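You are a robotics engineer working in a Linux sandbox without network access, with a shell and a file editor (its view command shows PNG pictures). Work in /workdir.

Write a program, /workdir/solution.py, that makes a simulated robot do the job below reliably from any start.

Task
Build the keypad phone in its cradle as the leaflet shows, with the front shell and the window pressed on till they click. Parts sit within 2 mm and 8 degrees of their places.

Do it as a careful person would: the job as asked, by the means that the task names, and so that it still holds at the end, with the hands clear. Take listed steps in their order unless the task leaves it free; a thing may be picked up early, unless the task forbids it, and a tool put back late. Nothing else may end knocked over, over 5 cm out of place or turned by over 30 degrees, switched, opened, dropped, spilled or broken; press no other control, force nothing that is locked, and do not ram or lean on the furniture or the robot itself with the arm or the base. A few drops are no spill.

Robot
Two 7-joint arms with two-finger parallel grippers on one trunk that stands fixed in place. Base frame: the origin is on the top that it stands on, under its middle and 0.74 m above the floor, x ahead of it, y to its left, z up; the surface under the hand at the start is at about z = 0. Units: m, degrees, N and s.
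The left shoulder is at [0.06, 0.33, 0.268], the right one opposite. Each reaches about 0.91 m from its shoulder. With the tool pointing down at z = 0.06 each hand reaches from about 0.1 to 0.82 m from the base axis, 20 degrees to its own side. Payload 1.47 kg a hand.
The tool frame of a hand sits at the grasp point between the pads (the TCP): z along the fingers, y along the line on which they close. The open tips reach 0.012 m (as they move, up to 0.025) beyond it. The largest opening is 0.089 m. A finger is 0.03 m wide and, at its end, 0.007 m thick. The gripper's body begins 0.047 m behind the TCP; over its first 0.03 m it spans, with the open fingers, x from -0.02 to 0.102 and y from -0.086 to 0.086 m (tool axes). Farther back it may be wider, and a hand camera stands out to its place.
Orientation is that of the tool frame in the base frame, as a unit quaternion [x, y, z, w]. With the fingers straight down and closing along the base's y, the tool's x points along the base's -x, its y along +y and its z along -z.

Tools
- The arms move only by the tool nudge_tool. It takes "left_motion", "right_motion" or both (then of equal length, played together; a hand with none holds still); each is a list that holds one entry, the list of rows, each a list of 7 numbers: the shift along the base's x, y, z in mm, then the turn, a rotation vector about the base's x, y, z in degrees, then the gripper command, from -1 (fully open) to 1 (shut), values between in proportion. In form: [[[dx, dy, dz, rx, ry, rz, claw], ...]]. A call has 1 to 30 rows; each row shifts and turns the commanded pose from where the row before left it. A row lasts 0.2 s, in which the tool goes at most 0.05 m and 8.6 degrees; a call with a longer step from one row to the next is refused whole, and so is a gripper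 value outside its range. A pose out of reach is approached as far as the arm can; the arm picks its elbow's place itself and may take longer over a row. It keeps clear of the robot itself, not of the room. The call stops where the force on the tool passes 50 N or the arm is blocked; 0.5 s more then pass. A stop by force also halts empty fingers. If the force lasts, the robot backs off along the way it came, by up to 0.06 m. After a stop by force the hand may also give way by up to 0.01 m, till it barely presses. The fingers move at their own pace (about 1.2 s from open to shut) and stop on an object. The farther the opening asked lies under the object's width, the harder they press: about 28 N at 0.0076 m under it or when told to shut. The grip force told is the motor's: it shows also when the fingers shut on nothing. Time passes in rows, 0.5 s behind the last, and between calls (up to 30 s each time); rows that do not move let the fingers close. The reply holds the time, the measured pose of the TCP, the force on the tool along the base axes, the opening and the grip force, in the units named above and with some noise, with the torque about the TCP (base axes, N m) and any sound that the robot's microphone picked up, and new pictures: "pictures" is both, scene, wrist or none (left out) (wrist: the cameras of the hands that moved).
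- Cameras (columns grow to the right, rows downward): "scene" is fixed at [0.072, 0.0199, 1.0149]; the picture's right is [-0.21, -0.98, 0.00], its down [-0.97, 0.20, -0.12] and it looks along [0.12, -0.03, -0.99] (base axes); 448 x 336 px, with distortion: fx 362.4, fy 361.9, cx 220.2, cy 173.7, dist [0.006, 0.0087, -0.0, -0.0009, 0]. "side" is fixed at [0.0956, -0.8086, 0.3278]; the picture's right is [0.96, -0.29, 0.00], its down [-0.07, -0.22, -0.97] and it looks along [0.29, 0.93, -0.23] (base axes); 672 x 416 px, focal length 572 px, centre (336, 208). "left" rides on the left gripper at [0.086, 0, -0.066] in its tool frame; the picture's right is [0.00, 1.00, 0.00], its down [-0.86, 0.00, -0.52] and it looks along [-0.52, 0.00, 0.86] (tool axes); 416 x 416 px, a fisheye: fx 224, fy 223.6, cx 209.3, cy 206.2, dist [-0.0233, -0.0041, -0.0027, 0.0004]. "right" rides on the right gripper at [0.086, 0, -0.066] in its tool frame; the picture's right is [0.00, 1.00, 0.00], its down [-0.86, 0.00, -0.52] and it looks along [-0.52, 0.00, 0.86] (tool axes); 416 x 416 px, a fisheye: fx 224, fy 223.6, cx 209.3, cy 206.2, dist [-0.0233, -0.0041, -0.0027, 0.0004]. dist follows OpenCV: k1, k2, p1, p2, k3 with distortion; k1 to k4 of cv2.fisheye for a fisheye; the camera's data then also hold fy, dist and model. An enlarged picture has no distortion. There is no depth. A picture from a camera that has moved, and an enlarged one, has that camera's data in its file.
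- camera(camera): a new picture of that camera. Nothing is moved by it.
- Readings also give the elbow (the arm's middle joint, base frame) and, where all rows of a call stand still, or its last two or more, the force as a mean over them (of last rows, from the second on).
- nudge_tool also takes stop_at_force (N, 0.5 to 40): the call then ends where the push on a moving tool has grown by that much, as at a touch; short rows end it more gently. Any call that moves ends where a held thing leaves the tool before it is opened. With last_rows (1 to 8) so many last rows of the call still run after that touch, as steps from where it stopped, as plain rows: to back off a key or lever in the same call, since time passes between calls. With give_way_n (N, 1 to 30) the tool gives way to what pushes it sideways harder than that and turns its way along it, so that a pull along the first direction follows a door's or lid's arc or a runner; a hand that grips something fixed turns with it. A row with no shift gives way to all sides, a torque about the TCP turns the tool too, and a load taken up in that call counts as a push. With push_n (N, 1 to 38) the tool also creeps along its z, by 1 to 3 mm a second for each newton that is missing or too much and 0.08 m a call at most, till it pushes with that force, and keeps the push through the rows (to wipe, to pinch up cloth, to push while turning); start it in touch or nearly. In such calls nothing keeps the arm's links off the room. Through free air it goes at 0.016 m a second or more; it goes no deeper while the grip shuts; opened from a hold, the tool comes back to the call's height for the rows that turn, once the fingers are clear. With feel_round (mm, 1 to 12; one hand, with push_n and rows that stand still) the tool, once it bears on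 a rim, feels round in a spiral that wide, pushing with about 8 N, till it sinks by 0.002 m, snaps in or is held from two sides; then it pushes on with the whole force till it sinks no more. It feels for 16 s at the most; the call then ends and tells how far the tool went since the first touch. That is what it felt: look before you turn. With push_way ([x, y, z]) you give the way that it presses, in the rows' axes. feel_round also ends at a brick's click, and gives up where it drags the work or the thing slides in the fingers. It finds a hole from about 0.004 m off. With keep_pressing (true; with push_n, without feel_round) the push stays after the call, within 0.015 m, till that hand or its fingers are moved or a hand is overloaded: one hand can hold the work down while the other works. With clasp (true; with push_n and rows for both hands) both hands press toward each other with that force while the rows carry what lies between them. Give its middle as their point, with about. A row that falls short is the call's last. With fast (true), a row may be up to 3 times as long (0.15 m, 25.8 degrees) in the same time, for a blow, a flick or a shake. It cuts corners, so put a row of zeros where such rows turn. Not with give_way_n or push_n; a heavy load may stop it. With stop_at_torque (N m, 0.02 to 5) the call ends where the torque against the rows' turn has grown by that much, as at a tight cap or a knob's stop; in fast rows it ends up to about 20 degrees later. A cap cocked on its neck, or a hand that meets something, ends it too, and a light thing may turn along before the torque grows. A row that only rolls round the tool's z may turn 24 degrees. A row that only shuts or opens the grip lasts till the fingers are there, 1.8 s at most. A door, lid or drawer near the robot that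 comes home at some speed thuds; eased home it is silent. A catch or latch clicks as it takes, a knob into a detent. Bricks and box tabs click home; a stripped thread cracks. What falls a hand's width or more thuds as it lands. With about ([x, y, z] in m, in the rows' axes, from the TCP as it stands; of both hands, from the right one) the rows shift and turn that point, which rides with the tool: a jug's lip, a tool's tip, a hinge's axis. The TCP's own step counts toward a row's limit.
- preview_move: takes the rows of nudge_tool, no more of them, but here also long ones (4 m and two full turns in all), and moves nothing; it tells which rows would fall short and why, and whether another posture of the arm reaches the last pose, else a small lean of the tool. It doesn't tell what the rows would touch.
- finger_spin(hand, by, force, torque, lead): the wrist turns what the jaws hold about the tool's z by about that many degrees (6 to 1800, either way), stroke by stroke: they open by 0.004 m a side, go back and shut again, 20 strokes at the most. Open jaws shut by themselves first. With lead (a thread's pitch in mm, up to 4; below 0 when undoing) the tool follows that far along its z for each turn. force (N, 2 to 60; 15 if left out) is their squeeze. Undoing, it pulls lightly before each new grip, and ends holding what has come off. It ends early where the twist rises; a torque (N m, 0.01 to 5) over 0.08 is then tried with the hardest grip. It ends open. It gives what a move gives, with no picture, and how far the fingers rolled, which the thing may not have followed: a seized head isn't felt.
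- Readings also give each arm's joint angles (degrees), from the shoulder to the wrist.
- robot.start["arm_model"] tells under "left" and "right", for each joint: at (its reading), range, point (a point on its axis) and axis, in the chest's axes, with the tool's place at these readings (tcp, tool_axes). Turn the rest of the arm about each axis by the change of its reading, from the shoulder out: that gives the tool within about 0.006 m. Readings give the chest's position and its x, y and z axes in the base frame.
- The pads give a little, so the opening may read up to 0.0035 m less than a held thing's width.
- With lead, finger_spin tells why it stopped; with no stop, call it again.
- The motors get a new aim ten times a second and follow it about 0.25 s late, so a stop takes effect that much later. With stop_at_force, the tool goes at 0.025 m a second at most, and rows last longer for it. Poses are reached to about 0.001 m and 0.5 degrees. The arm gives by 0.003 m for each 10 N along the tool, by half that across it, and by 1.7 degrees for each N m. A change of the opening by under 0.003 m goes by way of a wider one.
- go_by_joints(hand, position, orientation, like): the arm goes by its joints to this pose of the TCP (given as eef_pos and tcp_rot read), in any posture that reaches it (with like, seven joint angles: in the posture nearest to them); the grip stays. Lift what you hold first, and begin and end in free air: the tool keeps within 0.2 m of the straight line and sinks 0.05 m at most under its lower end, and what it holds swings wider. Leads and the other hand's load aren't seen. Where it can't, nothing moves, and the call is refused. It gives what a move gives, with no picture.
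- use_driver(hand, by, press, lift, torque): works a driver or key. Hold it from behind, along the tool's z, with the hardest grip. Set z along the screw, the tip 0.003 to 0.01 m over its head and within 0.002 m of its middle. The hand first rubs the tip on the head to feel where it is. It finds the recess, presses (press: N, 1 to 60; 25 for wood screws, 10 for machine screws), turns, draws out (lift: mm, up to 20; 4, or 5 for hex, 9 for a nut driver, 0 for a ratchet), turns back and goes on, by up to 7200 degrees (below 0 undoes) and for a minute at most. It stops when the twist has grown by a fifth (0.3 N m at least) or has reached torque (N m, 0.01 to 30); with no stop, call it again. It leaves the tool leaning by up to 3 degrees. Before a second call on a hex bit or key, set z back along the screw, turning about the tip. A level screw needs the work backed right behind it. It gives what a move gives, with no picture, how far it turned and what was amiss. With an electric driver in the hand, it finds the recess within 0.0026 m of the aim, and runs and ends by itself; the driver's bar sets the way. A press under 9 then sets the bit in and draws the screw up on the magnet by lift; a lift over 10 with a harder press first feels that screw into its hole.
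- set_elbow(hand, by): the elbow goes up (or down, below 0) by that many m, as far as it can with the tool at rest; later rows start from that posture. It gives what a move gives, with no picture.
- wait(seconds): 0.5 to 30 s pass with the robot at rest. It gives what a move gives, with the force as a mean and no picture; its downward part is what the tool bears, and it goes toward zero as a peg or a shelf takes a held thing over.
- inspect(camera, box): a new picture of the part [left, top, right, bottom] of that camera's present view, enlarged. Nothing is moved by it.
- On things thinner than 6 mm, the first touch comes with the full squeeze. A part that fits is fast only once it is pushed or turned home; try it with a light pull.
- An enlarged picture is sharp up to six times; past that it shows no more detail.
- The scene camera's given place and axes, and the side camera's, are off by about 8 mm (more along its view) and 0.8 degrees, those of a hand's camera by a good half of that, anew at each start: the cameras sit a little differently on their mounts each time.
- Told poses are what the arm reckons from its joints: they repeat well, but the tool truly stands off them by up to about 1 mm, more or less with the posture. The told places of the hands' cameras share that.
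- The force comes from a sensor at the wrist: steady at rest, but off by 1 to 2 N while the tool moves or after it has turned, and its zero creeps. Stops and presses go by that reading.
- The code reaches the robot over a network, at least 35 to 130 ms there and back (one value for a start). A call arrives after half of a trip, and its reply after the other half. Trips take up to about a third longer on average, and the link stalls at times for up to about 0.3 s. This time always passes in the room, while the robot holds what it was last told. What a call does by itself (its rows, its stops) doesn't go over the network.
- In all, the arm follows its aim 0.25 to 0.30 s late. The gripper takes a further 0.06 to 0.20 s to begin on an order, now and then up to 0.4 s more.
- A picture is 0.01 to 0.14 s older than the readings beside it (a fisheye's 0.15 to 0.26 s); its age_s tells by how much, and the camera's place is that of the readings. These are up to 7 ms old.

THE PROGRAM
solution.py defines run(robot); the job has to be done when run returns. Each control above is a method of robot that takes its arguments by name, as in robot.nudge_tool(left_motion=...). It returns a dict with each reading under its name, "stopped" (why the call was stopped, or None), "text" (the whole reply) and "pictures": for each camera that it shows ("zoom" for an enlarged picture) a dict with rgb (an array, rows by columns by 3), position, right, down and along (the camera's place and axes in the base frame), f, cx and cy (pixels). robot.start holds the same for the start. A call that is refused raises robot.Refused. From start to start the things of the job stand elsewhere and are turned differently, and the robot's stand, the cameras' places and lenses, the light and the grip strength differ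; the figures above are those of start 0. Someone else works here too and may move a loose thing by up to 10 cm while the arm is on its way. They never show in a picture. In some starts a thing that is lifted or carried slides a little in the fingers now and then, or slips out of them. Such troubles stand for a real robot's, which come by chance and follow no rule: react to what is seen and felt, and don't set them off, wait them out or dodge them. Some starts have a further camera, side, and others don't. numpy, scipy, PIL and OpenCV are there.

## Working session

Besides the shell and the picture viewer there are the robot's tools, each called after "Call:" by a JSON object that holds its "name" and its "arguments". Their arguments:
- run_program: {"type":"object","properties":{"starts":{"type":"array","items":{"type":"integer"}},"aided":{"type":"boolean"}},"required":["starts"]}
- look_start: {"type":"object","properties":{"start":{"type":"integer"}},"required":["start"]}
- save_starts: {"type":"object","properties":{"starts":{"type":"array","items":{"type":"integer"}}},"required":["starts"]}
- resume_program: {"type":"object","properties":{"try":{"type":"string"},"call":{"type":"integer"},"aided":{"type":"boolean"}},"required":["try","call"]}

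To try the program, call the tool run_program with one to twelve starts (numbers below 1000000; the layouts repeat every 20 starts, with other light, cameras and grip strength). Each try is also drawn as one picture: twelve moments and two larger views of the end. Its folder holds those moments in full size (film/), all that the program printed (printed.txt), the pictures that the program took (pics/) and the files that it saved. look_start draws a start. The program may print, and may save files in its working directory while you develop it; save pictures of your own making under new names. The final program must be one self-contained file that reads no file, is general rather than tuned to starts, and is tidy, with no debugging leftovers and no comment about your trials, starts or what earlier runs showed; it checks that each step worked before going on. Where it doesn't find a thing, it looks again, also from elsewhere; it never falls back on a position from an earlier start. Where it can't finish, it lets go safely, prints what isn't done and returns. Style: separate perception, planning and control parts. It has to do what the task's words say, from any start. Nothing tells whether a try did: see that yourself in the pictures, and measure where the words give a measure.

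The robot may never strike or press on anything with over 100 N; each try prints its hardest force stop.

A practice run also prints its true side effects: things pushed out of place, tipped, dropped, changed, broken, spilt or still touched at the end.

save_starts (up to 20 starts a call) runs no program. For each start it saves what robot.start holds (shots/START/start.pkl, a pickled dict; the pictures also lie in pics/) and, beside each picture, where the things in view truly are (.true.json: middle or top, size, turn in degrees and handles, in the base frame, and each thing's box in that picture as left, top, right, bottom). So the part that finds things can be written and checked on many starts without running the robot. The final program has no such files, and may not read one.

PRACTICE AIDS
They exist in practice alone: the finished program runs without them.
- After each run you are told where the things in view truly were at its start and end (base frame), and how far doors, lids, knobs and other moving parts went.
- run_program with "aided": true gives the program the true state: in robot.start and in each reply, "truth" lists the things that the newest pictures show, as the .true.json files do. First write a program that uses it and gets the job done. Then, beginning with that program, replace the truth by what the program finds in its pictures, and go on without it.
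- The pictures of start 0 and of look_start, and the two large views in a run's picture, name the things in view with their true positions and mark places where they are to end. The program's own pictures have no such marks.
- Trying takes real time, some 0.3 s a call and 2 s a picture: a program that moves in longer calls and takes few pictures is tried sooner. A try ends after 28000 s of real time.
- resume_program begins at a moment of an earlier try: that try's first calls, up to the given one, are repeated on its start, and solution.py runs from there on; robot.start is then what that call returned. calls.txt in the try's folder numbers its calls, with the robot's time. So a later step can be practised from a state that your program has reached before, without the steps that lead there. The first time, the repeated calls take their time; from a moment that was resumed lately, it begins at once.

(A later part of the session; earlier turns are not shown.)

```bash
cd /workdir && ls -la . src dev runs && cat src/10_geometry.py src/20_models.py
```

```text
.:
total 48
drwxr-xr-x  9 agent agent 4096 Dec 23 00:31 .
drwxr-xr-x 22 root  root  4096 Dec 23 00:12 ..
drwxr-xr-x  2 agent agent 4096 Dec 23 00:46 dev
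drwxr-xr-x  2 agent agent 4096 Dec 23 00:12 pics
drwxr-xr-x 10 agent agent 4096 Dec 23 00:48 runs
drwxr-xr-x 22 agent agent 4096 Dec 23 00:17 shots
-rw-r--r--  1 agent agent 5705 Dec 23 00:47 solution.py
drwxr-xr-x  2 agent agent 4096 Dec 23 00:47 src
drwxr-xr-x  3 agent agent 4096 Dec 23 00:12 start0
drwxr-xr-x  2 agent agent 4096 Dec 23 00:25 v

dev:
total 64
drwxr-xr-x 2 agent agent 4096 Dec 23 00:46 .
drwxr-xr-x 9 agent agent 4096 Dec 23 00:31 ..
-rw-r--r-- 1 agent agent 1966 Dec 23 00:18 base.py
-rw-r--r-- 1 agent agent 2358 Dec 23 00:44 cal20.pkl
-rw-r--r-- 1 agent agent  140 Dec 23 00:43 head.py
-rw-r--r-- 1 agent agent 3071 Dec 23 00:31 kin0.py
-rw-r--r-- 1 agent agent 1679 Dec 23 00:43 m_fit.py
-rw-r--r-- 1 agent agent 6234 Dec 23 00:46 m_parts.py
-rw-r--r-- 1 agent agent 2213 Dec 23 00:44 m_shell.py
-rw-r--r-- 1 agent agent 1123 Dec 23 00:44 m_view.py
-rw-r--r-- 1 agent agent  699 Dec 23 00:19 mont.py
-rw-r--r-- 1 agent agent 1760 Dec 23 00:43 off.py
-rw-r--r-- 1 agent agent 1009 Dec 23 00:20 ortho.py
-rw-r--r-- 1 agent agent  781 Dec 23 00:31 plot.py
-rw-r--r-- 1 agent agent  507 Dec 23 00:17 summ.py

runs:
total 40
drwxr-xr-x 10 agent agent 4096 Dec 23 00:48 .
drwxr-xr-x  9 agent agent 4096 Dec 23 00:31 ..
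drwxr-xr-x  4 agent agent 4096 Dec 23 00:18 002_start0
drwxr-xr-x  4 agent agent 4096 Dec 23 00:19 003_start0
drwxr-xr-x  4 agent agent 4096 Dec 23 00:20 004_start0
drwxr-xr-x  4 agent agent 4096 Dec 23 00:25 005_start0
drwxr-xr-x  4 agent agent 4096 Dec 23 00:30 006_start20
drwxr-xr-x  4 agent agent 4096 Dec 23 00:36 007_start20
drwxr-xr-x  4 agent agent 4096 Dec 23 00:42 008_start20
drwxr-xr-x  4 agent agent 4096 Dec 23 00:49 009_start2

src:
total 32
drwxr-xr-x 2 agent agent 4096 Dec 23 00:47 .
drwxr-xr-x 9 agent agent 4096 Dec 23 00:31 ..
-rw-r--r-- 1 agent agent 1601 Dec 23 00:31 10_geometry.py
-rw-r--r-- 1 agent agent 3640 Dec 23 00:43 20_models.py
-rw-r--r-- 1 agent agent 4436 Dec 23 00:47 25_catalogue.py
-rw-r--r-- 1 agent agent 5573 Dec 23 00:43 30_edges.py
# --------------------------------------------------------------------------------------
# Geometry. Lengths are in mm, angles in degrees, poses are 4 x 4 matrices.
# --------------------------------------------------------------------------------------

X, Y, Z = np.eye(3)


def unit(v):
    return v / np.maximum(np.linalg.norm(v, axis=-1, keepdims=True), 1e-12)


def wrap(angle, period=360.0):
    return (angle + period / 2) % period - period / 2


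def pose(position=(0, 0, 0), rotvec=(0, 0, 0)):
    T = np.eye(4)
    T[:3, :3] = cv2.Rodrigues(np.radians(np.asarray(rotvec, float)))[0]
    T[:3, 3] = position
    return T


def turn(axis, angle):
    return pose(rotvec=axis * angle)


def flat(x, y, z, yaw=0.0):
    return pose((x, y, z), Z * yaw)


def moved(T, shift):
    return pose(shift) @ T


def inverse(T):
    return np.linalg.inv(T)


def apply(T, points):
    return np.asarray(points, float) @ T[:3, :3].T + T[:3, 3]


def yaw_of(T):
    return np.degrees(np.arctan2(T[1, 0] - T[0, 1], T[0, 0] + T[1, 1]))


def tilt_of(T):
    return np.degrees(np.arccos(np.clip(T[2, 2], -1, 1)))


def difference(goal, now):
    """The shift and the rotation vector, in base axes, that take `now` to `goal`."""
    rotation = Rotation.from_matrix(goal[:3, :3] @ now[:3, :3].T)
    return np.r_[goal[:3, 3] - now[:3, 3], rotation.as_rotvec(degrees=True)]


def stepped(T, step):
    """The pose T after a shift and a turn about its own origin, both in base axes."""
    result = pose(rotvec=step[3:]) @ T
    result[:3, 3] = T[:3, 3] + step[:3]
    return result


FINGERS_DOWN = turn(Y, 180)
# --------------------------------------------------------------------------------------
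# What the things look like. Each is a set of rounded rectangles in its own frame, whose
# origin is the middle of its underside.
# --------------------------------------------------------------------------------------

# Colour contrasts by which the two sides of an edge differ.
LIGHT, RED, YELLOW, GREEN = unit(np.array([[1, 1, 1], [1, -1, 0], [1, 0, -1], [-1, 1, 0]]))
DARK, BLUE, ANY = -LIGHT, -YELLOW, np.zeros(3)


@dataclass
class Shape:
    """A print, a body or an opening.

    `profile` lists (widening, height) for the rims that may form its outline in a picture,
    the top one first. `cue` is how its inside differs from its outside; with none, its
    outline is not used. `keep` selects the stretches of the outline that exist.
    """
    centre: tuple
    size: tuple
    radius: float
    profile: list
    colour: tuple = None
    cue: np.ndarray = None
    opening: bool = False
    keep: object = None

    def distance(self, points):
        """How far the points lie outside the shape, seen from above."""
        d = np.abs(points[..., :2] - self.centre) - np.array(self.size) / 2 + self.radius
        return np.linalg.norm(np.maximum(d, 0), axis=-1) + np.minimum(d.max(-1), 0) - self.radius

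    def outline(self, spacing):
        """Points along the outline and the outward normals there."""
        core = np.array(self.size) / 2 - self.radius
        points, normals = [], []
        for side in range(4):
            angle = side * np.pi / 2
            normal = np.round([np.cos(angle), np.sin(angle)])
            along = np.array([-normal[1], normal[0]])
            half = core[1 - side % 2] - (0.35 if self.radius < 0.5 else 0)
            count = int(np.ceil(2 * half / spacing))
            for k in range(count):
                points.append(normal * (core + self.radius) + along * half * ((2 * k + 1) / count - 1))
                normals.append(normal)
            count = int(np.ceil(self.radius * np.pi / 2 / spacing)) if self.radius >= 1.4 else 0
            for arc in angle + (np.arange(count) + 0.5) / max(count, 1) * np.pi / 2:
                normals.append(np.array([np.cos(arc), np.sin(arc)]))
                points.append((normal + along) * core + normals[-1] * self.radius)
        points, normals = np.array(points) + self.centre, np.array(normals)
        kept = self.keep(*points.T) if self.keep else slice(None)
        return points[kept], normals[kept]


class Model:
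    """A thing's size and looks, with its edges laid out as sample points."""

    def __init__(self, name, size, shapes, symmetry=360):
        self.name, self.size, self.shapes, self.symmetry = name, np.array(size, float), shapes, symmetry
        self.radius = np.hypot(*self.size[:2]) / 2
        self.top = np.array([0, 0, self.size[2]])
        rims, normals, cues = [], [], []
        for shape in (s for s in shapes if s.cue is not None):
            points, outward = shape.outline(max(0.5, np.sqrt(self.radius) / 5))
            profile = (shape.profile * 3)[:3]
            rims.append(np.stack([np.c_[points + outward * wider, np.full(len(points), z)]
                                  for wider, z in profile], axis=1))
            sign = -1 if shape.opening else 1
            normals.append(np.c_[sign * outward, np.zeros(len(points))])
            cues.append(np.tile(sign * shape.cue, (len(points), 1)))
        self.rims, self.normals, self.cues = map(np.concatenate, (rims, normals, cues))


def at(*heights):
    """The profile of a shape with upright sides."""
    return [(0, z) for z in heights]
```

```bash
cd /workdir && cat src/25_catalogue.py src/30_edges.py dev/head.py dev/kin0.py dev/off.py
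```

```text
CREAM, MAROON, CHARCOAL, GOLD = (165, 160, 147), (100, 45, 56), (48, 46, 45), (180, 138, 48)
GREY_ON_MAROON = unit(np.array([-0.3, 1, 0.3]))

CRADLE_SIZE = (156, 72, 12)
FLOOR, RIBS, RIM, POSTS, PINS = 1.5, 3.5, 4.0, 7.4, 12.0      # heights in the back shell
POST_PLACES = [(x, y) for x in (-50.3, 50.3) for y in (-16.85, 16.85)]
SHELL_POCKETS = [((44, -7.5), (13, 6.4)), ((44, 7.5), (9, 9)), ((24, 0), (14, 22)),
                 ((-49.5, 0), (7, 22)), ((-15, 0), (53, 34))]
BOARD_POCKETS = [((48.7, 0), (6, 14)), ((21.55, 0), (41, 35)), ((-25, 0), (43, 37))]


def ribs(pockets, wider, profile, cue):
    """The ribs round pockets; those of the long pockets leave the middle of each side open."""
    return [Shape(centre, np.add(size, wider), 0, profile, cue=cue,
                  keep=(lambda x, y, middle=centre[0]: abs(x - middle) > 14) if size[0] > 30 else None)
            for centre, size in pockets]


BACK_SHELL = Model("back shell", (112, 47, RIM), [
    Shape((0, 0), (150, 66), 2, at(0), CREAM),
    Shape((0, 0), (112.3, 47.15), 6.2, at(RIM), MAROON, RED),
    Shape((0, 0), (109.6, 44.45), 4.9, at(RIM), cue=-X),
    *ribs(SHELL_POCKETS, 3.3, at(RIBS), GREY_ON_MAROON),
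    *[Shape(place, (4.7, 4.7), 2.35, at(POSTS), cue=LIGHT) for place in POST_PLACES]])

MOTOR = Model("vibration motor", (13, 6.4, 5), [
    Shape((0, 0), (13, 6.4), 1.2, at(5, 0), (35, 65, 105), -X),
    Shape((0, 0), (6.95, 3.55), 0, at(5), (140, 140, 132), X)], symmetry=180)

CAMERA = Model("camera module", (9, 9, 5), [
    Shape((0, 0), (9, 9), 1.2, at(5), (120, 118, 112)),
    Shape((0, 0), (8, 8), 0.6, at(5), (160, 96, 32), YELLOW),
    Shape((0, 0), (4.05, 4.05), 0, at(5), CHARCOAL, -X)], symmetry=90)

LOUDSPEAKER = Model("loudspeaker", (14, 22, 5), [
    Shape((0, 0), (14.05, 22.05), 2.2, at(4.7, 0), CHARCOAL, DARK),
    Shape((0, 0), (9.65, 16.8), 4.3, at(5), (145, 141, 133), LIGHT),
    Shape((0, 0), (5.75, 11.6), 2.8, at(5), (97, 95, 91), DARK)], symmetry=180)

ANTENNA = Model("antenna block", (7, 22, 5), [
    Shape((0, 0), (6.9, 21.9), 1.2, at(5), (165, 160, 147), LIGHT),
    *[Shape((0, 4 * k), (5, 1.6), 0, at(5), GOLD, -Z) for k in range(-2, 3)]], symmetry=180)

BATTERY = Model("battery", (53, 34, 5), [
    Shape((0, 0), (52.8, 33.8), 1.6, at(5), (160, 157, 147), LIGHT),
    Shape((-11, 10.5), (24, 4.5), 0, at(5), (100, 104, 108)),
    Shape((-7.5, 0), (31, 3), 0, at(5), (110, 108, 102)),
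    Shape((22.4, 0), (6.8, 32.7), 0, at(5), (35, 35, 35), DARK),
    *[Shape((23.2, -4.5 * k), (4.5, 3.2), 0, at(5), (150, 118, 45), X) for k in range(3)]])

MAIN_BOARD = Model("main board", (106, 42, 1), [
    Shape((0, 0), (106, 41.9), 0, at(1, 0), (48, 80, 56), DARK),
    *[Shape((-41.6 + 7 * i, 11.5 * j), (4.6, 4.6), 2.3, at(1.1), GOLD, X) for i in range(5) for j in (-1, 0, 1)],
    *ribs(BOARD_POCKETS, 2.7, at(2.5, 1), X),
    *[Shape((x, 16.85), (3.2, 3.2), 1.6, at(1), cue=-GREEN) for x in (-50.25, 50.25)]])

EARPIECE = Model("earpiece", (6, 14, 4), [
    Shape((0, 0), (6, 14.05), 1.55, at(4, 0), (160, 118, 38), YELLOW),
    Shape((0, 0), (2.7, 9.15), 0, at(4), CHARCOAL, -X)], symmetry=180)

DISPLAY = Model("display", (41, 35, 4), [
    Shape((0, 0), (40.7, 34.85), 0, at(4), (180, 176, 166), LIGHT),
    Shape((2, 0), (34.55, 31.55), 0, at(4), (40, 47, 50), DARK),
    Shape((-18.3, 0), (3.6, 21), 0, at(4), (185, 115, 30), -Z)])

KEY_MAT = Model("key mat", (39, 33, 7), [
    Shape((0, 0), (43, 37), 3, at(2), (135, 131, 122)),
    Shape((0, 0), (39, 33), 2.1, at(7, 2.15), (70, 68, 66), DARK),
    Shape((12.7, 0), (11.85, 11), 0, at(7), (150, 144, 132), LIGHT),
    Shape((12.7, 0), (5.25, 5.25), 0, at(7), (62, 60, 57), DARK),
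    Shape((9.4, 11.15), (5.55, 9.4), 0, at(7), (80, 142, 84), Y),
    Shape((9.4, -11.15), (5.55, 9.4), 0, at(7), (155, 58, 50), X)])

FRONT_SHELL = Model("front shell", (112, 47, 10.2), [
    Shape((0, 0), (112, 46.85), 6.3, at(10.2, 0), (52, 49, 47), DARK),
    Shape((-25, 0), (40.9, 34.8), 0, at(10.2, 8.9), (115, 111, 100), LIGHT, opening=True),
    Shape((23.3, 0), (35.7, 32), 0, at(10.2, 8.9), (110, 106, 96), LIGHT, opening=True),
    Shape((22.1, 0), (47.15, 41.15), 0, at(11.5, 10.2), cue=RED),
    Shape((49.9, 0), (1.9, 12.3), 0, at(10.2), (160, 157, 150), LIGHT)])

WINDOW = Model("display window", (44, 38, 2), [
    Shape((0, 0), (44.1, 38.1), 3, at(2), (170, 167, 160), ANY),
    Shape((0, 0), (39.15, 33.15), 0, at(2), (98, 104, 99), DARK)], symmetry=180)
# --------------------------------------------------------------------------------------
# Perception: pictures, and fitting a model's edges to them
# --------------------------------------------------------------------------------------

class View:
    """A picture without distortion and the pose of the camera that took it."""

    def __init__(self, picture, camera):
        self.rgb = cv2.GaussianBlur(picture["rgb"].astype(np.float32), (0, 0), 0.7)
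        self.focal = picture["f"]
        self.centre = np.array([picture["cx"], picture["cy"]])
        self.camera = camera

    def project(self, points):
        local = (points - self.camera[:3, 3]) @ self.camera[:3, :3]
        return local[..., :2] / np.maximum(local[..., 2:], 1.0) * self.focal + self.centre

    def contains(self, pixels):
        return np.all((pixels > 2) & (pixels < np.array(self.rgb.shape[1::-1]) - 3), axis=-1)

    def colours(self, pixels):
        """The colours at a two-dimensional array of pixels."""
        return cv2.remap(self.rgb, pixels.astype(np.float32), None, cv2.INTER_LINEAR,
                         borderMode=cv2.BORDER_REPLICATE)

    def pixel_size(self, point):
        return max((point - self.camera[:3, 3]) @ self.camera[:3, 2], 1.0) / self.focal


class Edges:
    """Where a picture shows the edges of a model, within `reach` of where a pose puts them."""

    def __init__(self, view, model, T, reach):
        rims = view.project(apply(T, model.rims))
        top = model.rims[:, 0]
        along = unit(view.project(apply(T, top + 0.1 * np.cross(Z, model.normals))) - rims[:, 0])
        outward = view.project(apply(T, top + 0.1 * model.normals)) - rims[:, 0]
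        normals = along[:, ::-1] * [1, -1]
        normals *= np.sign(np.sum(normals * outward, axis=1))[:, None]
        index = np.arange(len(rims))
        outermost = np.argmax(np.sum(rims * normals[:, None], axis=2), axis=1)
        pixels = rims[index, outermost]

        self.scale = view.pixel_size(T[:3, 3])
        span = max(reach / self.scale, 2.0)
        offsets = np.arange(-np.ceil(span) - 2, np.ceil(span) + 2.1, 0.5)
        profile = view.colours(pixels[:, None] + offsets[:, None] * normals[:, None])
        slope, offsets = profile[:, :-4] - profile[:, 4:], offsets[2:-2]
        contrast = np.where(model.cues.any(axis=1)[:, None],
                            np.einsum("nsc,nc->ns", slope, model.cues), np.linalg.norm(slope, axis=2))
        before, here, after = contrast[:, :-2], contrast[:, 1:-1], contrast[:, 2:]
        offsets = offsets[1:-1]
        peaks = here * ((here >= before) & (here > after))
        best = index, np.argmax(peaks * np.exp(-(offsets / span) ** 2), axis=1)
        bend = np.minimum(before[best] - 2 * here[best] + after[best], -1e-6)
        offset = offsets[best[1]] + 0.25 * (before[best] - after[best]) / bend

        self.in_view = view.contains(pixels)
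        self.found = found = self.in_view & (peaks[best] > 4)
        self.view, self.points, self.normals = view, model.rims[index, outermost][found], normals[found]
        self.pixels = (pixels + offset[:, None] * normals)[found]
        self.weights = np.minimum(peaks[best][found] / 20, 1.0)

    def misses(self, T):
        """How far, in pixels, each edge at the pose T lies from where it was found."""
        return np.sum((self.view.project(apply(T, self.points)) - self.pixels) * self.normals, axis=1)


def robust_solve(misses, start, spread, weights, tolerance):
    """The parameters that make `misses` small, ignoring misses well above `tolerance`.

    Each parameter is expected within its `spread` of zero; one with no spread is fixed.
    """
    x, free = np.array(start, float), np.flatnonzero(spread)
    stiffness = 1 / np.asarray(spread, float)[free] ** 2
    for _ in range(5):
        miss = misses(x)
        jacobian = np.array([misses(x + 0.01 * np.eye(len(x))[k]) - miss for k in free]) / 0.01
        weighted = jacobian * weights / (1 + (miss / tolerance) ** 2) ** 2
        x[free] -= np.linalg.solve(weighted @ jacobian.T + np.diag(stiffness),
                                   weighted @ miss + stiffness * x[free])
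    return x


def narrowing(reach):
    """Ever shorter search distances, down to a quarter of a millimetre."""
    return np.geomspace(reach, 0.25, 3 + int(np.log2(max(reach, 0.25) / 0.25)))


def tolerances(edges, reach):
    return np.concatenate([np.full(len(e.weights), max(1.0, 0.8 * reach / e.scale)) for e in edges])


SLIDING = (20, 20, 0, 0, 0, 20)
FREE = (20, 20, 20, 20, 20, 20)


def fit(views, model, guess, spread=SLIDING, reach=1.5):
    """The pose near `guess` at which the model's edges lie on those in the pictures.

    `spread` tells how far it may shift along and turn about its own axes.
    """
    def varied(x):
        return guess @ pose(model.top + x[:3], x[3:]) @ pose(-model.top)

    x = np.zeros(6)
    for distance in narrowing(reach):
        edges = [Edges(view, model, varied(x), distance) for view in views]
        x = robust_solve(lambda p: np.concatenate([e.misses(varied(p)) for e in edges]), x, spread,
                         np.concatenate([e.weights for e in edges]), tolerances(edges, distance))
    return varied(x)


def edge_support(views, model, T):
    """The share of the model's edges that the pictures show where the pose T puts them."""
    edges = [Edges(view, model, T, 0.6) for view in views]
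    hits = sum(np.sum(np.abs(e.misses(T)) < max(0.8, 0.2 / e.scale)) for e in edges)
    return hits / max(sum(e.in_view.sum() for e in edges), 0.3 * len(model.rims))
import itertools, pickle, time
from dataclasses import dataclass
import cv2
import numpy as np
from scipy.spatial.transform import Rotation
class Kinematics:
    def __init__(self, model, chest):
        self.zero = np.array(model['at'], float)
        self.low, self.high = np.array(model['range'], float).T
        self.points = np.array(model['point']) * 1000 + chest
        self.axes = unit(np.array(model['axis'], float))
        self.tool = pose(np.array(model['tcp']) * 1000 + chest)
        self.tool[:3, :3] = Rotation.from_matrix(np.array(model['tool_axes']).T).as_matrix()
    def links(self, joints):
        T, links = np.eye(4), []
        for axis, point, angle in zip(self.axes, self.points, joints - self.zero):
            step = turn(axis, angle)
            step[:3, 3] = point - step[:3, :3] @ point
            T = T @ step
            links.append(T)
        return np.array(links)
    def seed(self, goal):
        sign=self.axes[0,2]
        d=goal[:3,3]-goal[:3,2]*247-self.points[0]
        j1=sign*np.degrees(np.arctan2(d[1],d[0]))
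        return np.array([j1,0,0,135,0,45,np.clip(wrap(j1-180-sign*yaw_of(goal@FINGERS_DOWN)),-160,160)])
    def solve(self, goal, seed):
        q = np.array(seed, float)
        W=np.array([.02,.02,1,.02,.05,.02,.02])
        for _ in range(40):
            L=self.links(q);T=L[-1]@self.tool
            e=difference(goal,T)
            ax=np.einsum('nij,nj->ni',L[:,:3,:3],self.axes);pt=np.einsum('nij,nj->ni',L[:,:3,:3],self.points)+L[:,:3,3]
            J=np.r_[np.radians(np.cross(ax,T[:3,3]-pt)).T,5*ax.T];e[3:]*=5
            over=np.clip(q,self.low+8,self.high-8)-q
            A=np.r_[J,np.diag(W*0.05),np.diag((over!=0)*1.0)];b=np.r_[e,W*0.05*(seed-q),over]
            s=np.linalg.lstsq(A,b,rcond=None)[0]
            q+=s*min(1,25/np.abs(s).max())
            if np.abs(s).max()<0.02: break
        return q if np.linalg.norm(e)<1 else None
class Hand:
    def __init__(s,robot,side):
        s.r=robot;s.side=side;s.o=robot.start;s.g=-1
        s.k=Kinematics(robot.start['arm_model'][side],np.array(robot.start['chest position'])*1000)
        s.aim=s.T
    @property
    def T(s): return pose(np.array(s.o[s.side+'_eef_pos'])*1000,Rotation.from_quat(s.o[s.side+'_tcp_rot']).as_rotvec(degrees=True))
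    @property
    def q(s): return np.array(s.o[s.side+'_joint angles'])
    def jump(s,T,q=None):
        q=s.k.solve(T,s.k.seed(T)) if q is None else q
        if q is None: print('no ik');return False
        try:
            s.o=s.r.go_by_joints(hand=s.side,position=(T[:3,3]/1000).tolist(),orientation=Rotation.from_matrix(T[:3,:3]).as_quat().tolist(),like=q.tolist())
        except s.r.Refused as e:
            print('refused',e,q.round());return False
        s.aim=T;print('jump',s.o['t'],q.round(),(s.q-q).round(1),difference(s.T,T).round(2),s.o['stopped']);return True
    def go(s,T,n=None,hold=0,g=None,**kw):
        d=difference(T,s.aim);s.g=s.g if g is None else g
        n=n or int(max(np.linalg.norm(d[:3])/45,np.linalg.norm(d[3:])/8))+1
        s.o=s.r.nudge_tool(**{s.side+'_motion':[[[*(d/n).tolist(),s.g]]*n+[[0]*6+[s.g]]*hold]},**kw)
        s.aim=s.T if s.o['stopped'] else T
        return difference(s.T,T)
import sys,pickle,numpy as np,cv2
from scipy.spatial.transform import Rotation
from scipy.optimize import least_squares
np.set_printoptions(suppress=True,linewidth=200,precision=2)
exec(open('/workdir/src/10_geometry.py').read())
def campose(c):
    T=pose(np.array(c['position'])*1000);T[:3,:3]=Rotation.from_matrix(np.c_[c['right'],c['down'],c['along']]).as_matrix();return T
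def project(c,T,P):
    p=apply(inverse(T),P);return p[...,:2]/p[...,2:]*c['f']+[c['cx'],c['cy']]
def ortho(c,T,F,x0,x1,y0,y1,res,z=0,grid=5):
    xs=np.arange(x0,x1,res);ys=np.arange(y1,y0,-res);A,B=np.meshgrid(xs,ys)
    uv=project(c,T,apply(F,np.stack([A,B,A*0+z],-1))).astype(np.float32)
    im=cv2.remap(c['rgb'],uv[...,0],uv[...,1],cv2.INTER_CUBIC)[...,::-1].copy()
    return addgrid(im,x0,x1,y0,y1,res,grid) if grid else im
def addgrid(im,x0,x1,y0,y1,res,grid):
    for x in np.arange(np.ceil(x0/grid)*grid,x1,grid):
        cv2.putText(im,'%g'%x,(int((x-x0)/res)-6,10),0,.35,(0,255,255))
        for y in np.arange(np.ceil(y0/grid)*grid,y1,grid):
            cv2.drawMarker(im,(int(round((x-x0)/res)),int(round((y1-y)/res))),(255,255,0),0,4)
            cv2.putText(im,'%g'%y,(0,int((y1-y)/res)+3),0,.35,(0,255,255))
    return im
from dataclasses import dataclass
for f in ('20_models','30_edges'): exec(open(f'/workdir/src/{f}.py').read())
MOUNT=pose([86.3,0.1,-66.0],[-24.37,-24.43,87.68])
def draw(view,model,T,sc=2,reach=0.6):
    im=cv2.resize(view.rgb.clip(0,255).astype(np.uint8)[...,::-1],None,fx=sc,fy=sc,interpolation=cv2.INTER_CUBIC)
    e=Edges(view,model,T,reach)
    for p,m in zip(view.project(apply(T,e.points)),e.misses(T)):
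        cv2.circle(im,tuple(np.round((p+.5)*sc-.5).astype(int).tolist()),1,(0,255,0) if abs(m)<1 else (0,0,255),-1)
    return im
```

```bash
cd /workdir && cat runs/009_start2/printed.txt | cut -c1-220 | head -80; cat solution.py | tail -40; cat dev/mont.py dev/base.py dev/summ.py; cat dev/m_shell.py
```

```text
jump 7.7 [  0. -38.   0.  98.  -0. 119.  90.] [-2.2 -0.1  0.9 -0.   0.6  0.1 -1.2] [-0.5   0.    0.2   0.   -0.   -0.16] None
jump 13.0 [ -0. -38.   0.  98.  -0. 119.  90.] [-2.4  0.1  1.  -0.1  0.7  0.2 -1.2] [-0.1  -0.1   0.4   0.    0.16 -0.16] None
jump 15.1 [ 37. -28.   0. 157.  -0.  51.  37.] [-1.6  0.1  1.6 -0.1  0.9  0.2 -0.6] [-0.2   0.2  -0.5   0.11  0.11  0.23] None
left (227, 373) ['0: it does with the tool turned by [-15.0, 0.0, 0.0] degrees about the base axes)', '45: another posture of the arm reaches the last pose)', '90: another posture of the arm reaches the last pose)', '135
left (187, 480) ['0:OK', '45:OK', '90:OK', '135:OK', '180:OK', '225:OK', '270:OK', '315:OK']
left (190, 337) ['0: it does with the tool turned by [0.0, 30.0, 0.0] degrees about the base axes)', '45: it does with the tool turned by [-11.0, 11.0, 0.0] degrees about the base axes)', '90: it does with the tool turne
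left (144, 179) ['0: another posture of the arm reaches the last pose)', '45: another posture of the arm reaches the last pose)', '90: another posture of the arm reaches the last pose)', '135: another posture of the arm 
left (61, 129) ['0: another posture of the arm reaches the last pose)', '45:OK', '90:OK', '135:OK', '180:OK', '225:OK', '270: another posture of the arm reaches the last pose)', '315: another posture of the arm reaches t
left (99, 22) ['0: it does with the tool turned by [-11.0, 11.0, 0.0] degrees about the base axes)', '45:OK', '90:OK', '135:OK', '180:OK', '225:OK', '270:OK', '315:OK']
left (112, 98) ['0: another posture of the arm reaches the last pose)', '45:OK', '90:OK', '135:OK', '180:OK', '225:OK', '270:OK', '315: another posture of the arm reaches the last pose)']
jump 21.8 [  0. -38.   0.  98.  -0. 119.  90.] [-0.7  0.   0.3 -0.   0.1 -0.1 -0.6] [ 0.2   0.4  -0.1   0.   -0.   -0.16] None
jump 23.9 [ 37. -28.  -0. 157.   0.  51.  37.] [-1.5  0.   1.7  0.   0.6 -0.  -0.5] [-0.1   0.   -0.4  -0.23 -0.23  0.23] None
right (99, 22) ['0: it does with the tool turned by [-11.0, 11.0, 0.0] degrees about the base axes)', '45:OK', '90:OK', '135:OK', '180:OK', '225:OK', '270:OK', '315:OK']
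right (102, -197) ['0: another posture of the arm reaches the last pose)', '45: it does with the tool turned by [-11.0, -11.0, 0.0] degrees about the base axes)', '90: it does with the tool turned by [-30.0, 0.0, 0.0] de
right (94, -139) ['0:OK', '45: another posture of the arm reaches the last pose)', '90: another posture of the arm reaches the last pose)', '135:OK', '180:OK', '225:OK', '270:OK', '315:OK']
right (190, 337) ['0: no clear posture reaches the last pose from here)', '45: another posture of the arm reaches the last pose)', '90: it does with the tool turned by [21.0, 21.0, 0.0] degrees about the base axes)', '13
right (136, 240) ['0: it does with the tool turned by [11.0, 11.0, 0.0] degrees about the base axes)', '45: it does with the tool turned by [21.0, 21.0, 0.0] degrees about the base axes)', '90: it does with the tool turn
right (61, 129) ['0:OK', '45: another posture of the arm reaches the last pose)', '90:OK', '135:OK', '180:OK', '225:OK', '270:OK', '315:OK']
jump 30.2 [ -0. -38.   0.  98.  -0. 119.  90.] [-0.3 -0.1  0.2  0.1  0.  -0.2 -0.2] [ 0.3   0.   -0.3  -0.08 -0.08  0.  ] None
        s.r=robot;s.side=side;s.o=robot.start;s.g=-1
        s.k=Kinematics(robot.start['arm_model'][side],np.array(robot.start['chest position'])*1000)
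        s.aim=s.T
    @property
    def T(s): return pose(np.array(s.o[s.side+'_eef_pos'])*1000,Rotation.from_quat(s.o[s.side+'_tcp_rot']).as_rotvec(degrees=True))
    @property
    def q(s): return np.array(s.o[s.side+'_joint angles'])
    def jump(s,T,q=None):
        q=s.k.solve(T,s.k.seed(T)) if q is None else q
        if q is None: print('no ik');return False
        try:
            s.o=s.r.go_by_joints(hand=s.side,position=(T[:3,3]/1000).tolist(),orientation=Rotation.from_matrix(T[:3,:3]).as_quat().tolist(),like=q.tolist())
        except s.r.Refused as e:
            print('refused',e,q.round());return False
        s.aim=T;print('jump',s.o['t'],q.round(),(s.q-q).round(1),difference(s.T,T).round(2),s.o['stopped']);return True
    def go(s,T,n=None,hold=0,g=None,**kw):
        d=difference(T,s.aim);s.g=s.g if g is None else g
        n=n or int(max(np.linalg.norm(d[:3])/45,np.linalg.norm(d[3:])/8))+1
        s.o=s.r.nudge_tool(**{s.side+'_motion':[[[*(d/n).tolist(),s.g]]*n+[[0]*6+[s.g]]*hold]},**kw)
        s.aim=s.T if s.o['stopped'] else T
        return difference(s.T,T)
def run(robot):
    H={s:Hand(robot,s) for s in('left','right')}
    for s,h in H.items():
        h.go(moved(h.T,[0,0,120]),g=0.55)
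    def park(s):
        k=1 if s=='left' else -1
        H[s].jump(flat(260,330*k,520,-90*k)@FINGERS_DOWN)
    park('left');park('right')
    for s,pts in (('left',[(227,373),(187,480),(190,337),(144,179),(61,129),(99,22),(112,98)]),('right',[(99,22),(102,-197),(94,-139),(190,337),(136,240),(61,129)])):
        h=H[s];k=1 if s=='left' else -1
        h.jump(flat(300,150*k,150,180)@FINGERS_DOWN)
        for p in pts:
            out=[]
            for yaw in range(0,360,45):
                d=difference(flat(*p,27,yaw)@FINGERS_DOWN,h.T)
                t=robot.preview_move(**{s+'_motion':[[[*d.tolist(),0.55]]]})['text']
                out.append('%d:%s'%(yaw,'OK' if 'every row' in t else t.split(';')[-1]))
            print(s,p,out)
        park(s)
import sys,cv2,numpy as np
# mont.py out cols [r180] [sN] files...
out=sys.argv[1];cols=int(sys.argv[2]);a=sys.argv[3:]
rot=False;sc=1
while not a[0].endswith(('png','jpg')):
    if a[0]=='r180': rot=True
    elif a[0][0]=='s': sc=float(a[0][1:])
    a=a[1:]
ims=[cv2.imread(f) for f in a]
if rot: ims=[i[::-1,::-1] for i in ims]
if sc!=1: ims=[cv2.resize(i,None,fx=sc,fy=sc,interpolation=cv2.INTER_CUBIC if sc>1 else cv2.INTER_AREA) for i in ims]
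H=max(i.shape[0] for i in ims);W=max(i.shape[1] for i in ims)
rows=-(-len(ims)//cols)
m=np.zeros((rows*H,cols*W,3),np.uint8)
for k,i in enumerate(ims): m[k//cols*H:k//cols*H+i.shape[0],k%cols*W:k%cols*W+i.shape[1]]=i
cv2.imwrite(out,m);print(m.shape)
import numpy as np, cv2, pickle, json, time
from scipy.spatial.transform import Rotation as Rot
DOWN=Rot.from_quat([0,1,0,0])
def tool(yaw=0,pitch=0,roll=0):
    return Rot.from_euler('z',yaw,degrees=True)*Rot.from_euler('y',pitch,degrees=True)*Rot.from_euler('x',roll,degrees=True)*DOWN
class Arm:
    def __init__(s,robot,side):
        s.r=robot;s.side=side;s.last=robot.start
        s.p=np.array(robot.start[side+'_eef_pos']);s.R=Rot.from_quat(robot.start[side+'_tcp_rot']);s.g=-1
    def rows(s,p,R,g,step=0.045,n=None):
        d=np.array(p)-s.p; rv=(R*s.R.inv()).as_rotvec(degrees=True)
        n=n or max(1,int(np.ceil(np.linalg.norm(d)/step)),int(np.ceil(np.linalg.norm(rv)/8)))
        return [[*(d*1000/n).tolist(),*(rv/n).tolist(),g] for _ in range(n)]
    def go(s,p=None,R=None,g=None,step=0.045,n=None,hold=0,**kw):
        p=s.p if p is None else np.array(p,float); R=s.R if R is None else R; g=s.g if g is None else g
        rows=s.rows(p,R,g,step,n)+[[0,0,0,0,0,0,g]]*hold
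        for i in range(0,len(rows),30):
            o=s.r.nudge_tool(**{s.side+'_motion':[rows[i:i+30]]},**kw)
            if o['stopped']: break
        s.last=o;s.p=p;s.R=R;s.g=g
        if o['stopped']:
            print('STOP',o['stopped']); s.p=np.array(o[s.side+'_eef_pos']);s.R=Rot.from_quat(o[s.side+'_tcp_rot'])
        return o
def proj(c,P):
    P=np.atleast_2d(P)-c['position']
    x,y,z=P@c['right'],P@c['down'],P@c['along']
    if c.get('model')=='fisheye':
        r=np.hypot(x,y);th=np.arctan2(r,z);k=c['dist']
        td=th*(1+k[0]*th**2+k[1]*th**4+k[2]*th**6+k[3]*th**8)
        return np.c_[c['cx']+c['f']*td*x/r,c['cy']+c['fy']*td*y/r]
    return np.c_[c['cx']+c['f']*x/z,c['cy']+c.get('fy',c['f'])*y/z]
def zoom(robot,name,c,P,half):
    u,v=np.clip(proj(c,P)[0],half,416-half)
    o=robot.inspect(camera=name,box=[int(u-half),int(v-half),int(u+half),int(v+half)])
    return o
def meta(c): return {k:(v.shape if k=='rgb' else v) for k,v in c.items()}
import json,pickle,sys,glob
for s in range(20):
    t=json.load(open(f'shots/{s}/pics/000_scene.true.json'))['things']
    d=pickle.load(open(f'shots/{s}/start.pkl','rb'))
    print('---',s,d['left_eef_pos'],d['right_eef_pos'],d['pictures']['scene']['position'],list(d['pictures']), d['chest position'])
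    for o in t: print('   %-18s'%o['name'],o['centre'],o['size'],o['yaw'],o['tilt'],o['foot_top_z'], {k:v for k,v in o.items() if k not in('name','centre','size','yaw','tilt','foot_top_z','box')} or '')
exec(open('/workdir/dev/off.py').read())
S=pickle.load(open('runs/008_start20/shots.pkl','rb'))
names=[n for n in S if n.startswith('shell') and len(n)>=7]
P=dict(ribz=3.2,rimz=4.2,rimw=1.3,R=6,L=112,W=47,e=2.9,
 mx=44,my=-7.5,cx=44,cy=7.5,lx=24,bx=-15,ax=-49.5,px=50.3,py=17,pr=2.3,pz=7.0,CL=153.5,CW=70.5,cz=0)
GREY=unit(np.array([-0.3,1,0.3]))
def make(p,mask=False):
    g=type('o',(),p);sh=[]
    def pocket(c,s,keep=None):
        sh.append(Shape(c,np.add(s,g.e),0,at(g.ribz),cue=GREY,keep=keep))
    pocket((g.mx,g.my),(13,6.5));pocket((g.cx,g.cy),(9,9));pocket((g.lx,0),(14,22))
    pocket((g.bx,0),(53,34),lambda x,y:abs(x-g.bx)>14);pocket((g.ax,0),(7,22))
    sh.append(Shape((0,0),(g.L,g.W),g.R,at(g.rimz),cue=RED))
    sh.append(Shape((0,0),(g.L-2*g.rimw,g.W-2*g.rimw),g.R-g.rimw,at(g.rimz),cue=-X))
    sh.append(Shape((0,0),(g.CL,g.CW),2,at(g.cz),cue=LIGHT))
    for a in(-1,1):
        for b in(-1,1): sh.append(Shape((a*g.px,b*g.py),(2*g.pr,2*g.pr),g.pr,at(g.pz),cue=LIGHT))
    return Model('s',(112,47,4),sh)
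exec(open('/workdir/dev/m_fit.py').read())
T0=flat(293,20,12,-90);m=make(P)
V={n:View(S[n],S[n]['T']@MOUNT) for n in names}
Ts={}
for n in names:
    if n[5] in 'AB': continue
    best=max((fit([V[n]],m,T0@flat(a,b,0),(20,20,3,.5,.5,2),2) for a in(-3,0,3) for b in(-3,0,3)),key=lambda T:edge_support([V[n]],m,T))
    grp=[V[k] for k in names if k[-2:]==n[-2:]]
    Ts[n]=(grp,fit(grp,m,best,FREE,1))
keys=list(Ts)
P,res=refine(make,P,[Ts[k] for k in keys],fixed=('ax','mx','cz'),free=FREE)
m=make(P)
cv2.imwrite('v/a.png',np.hstack([draw(V[n],m,res[keys.index('shell'+n[-2:])]) for n in('shellA01','shellA10')]))
for src in('tool','cam'):
    def r(x):
        out=[]
        for k,T in zip(keys,res):
            C=inverse(V[k].camera)@T;C=C.copy();C[:3,3]*=1+x[12]
            B=S[k]['T']@MOUNT if src=='tool' else campose(S[k])
            out.append(difference(B@pose(x[:3],x[3:6])@C,stepped(T0,x[6:12])))
        return np.array(out)
    x=least_squares(lambda x:r(x).ravel(),np.zeros(13)).x
    print(src,x,x[12]*100,r(x).std(0))
    if src=='tool':print(r(x));pickle.dump((MOUNT@pose(x[:3],x[3:6]),{k:inverse(V[k].camera)@T for k,T in zip(keys,res)}),open('dev/cal20.pkl','wb'))
```

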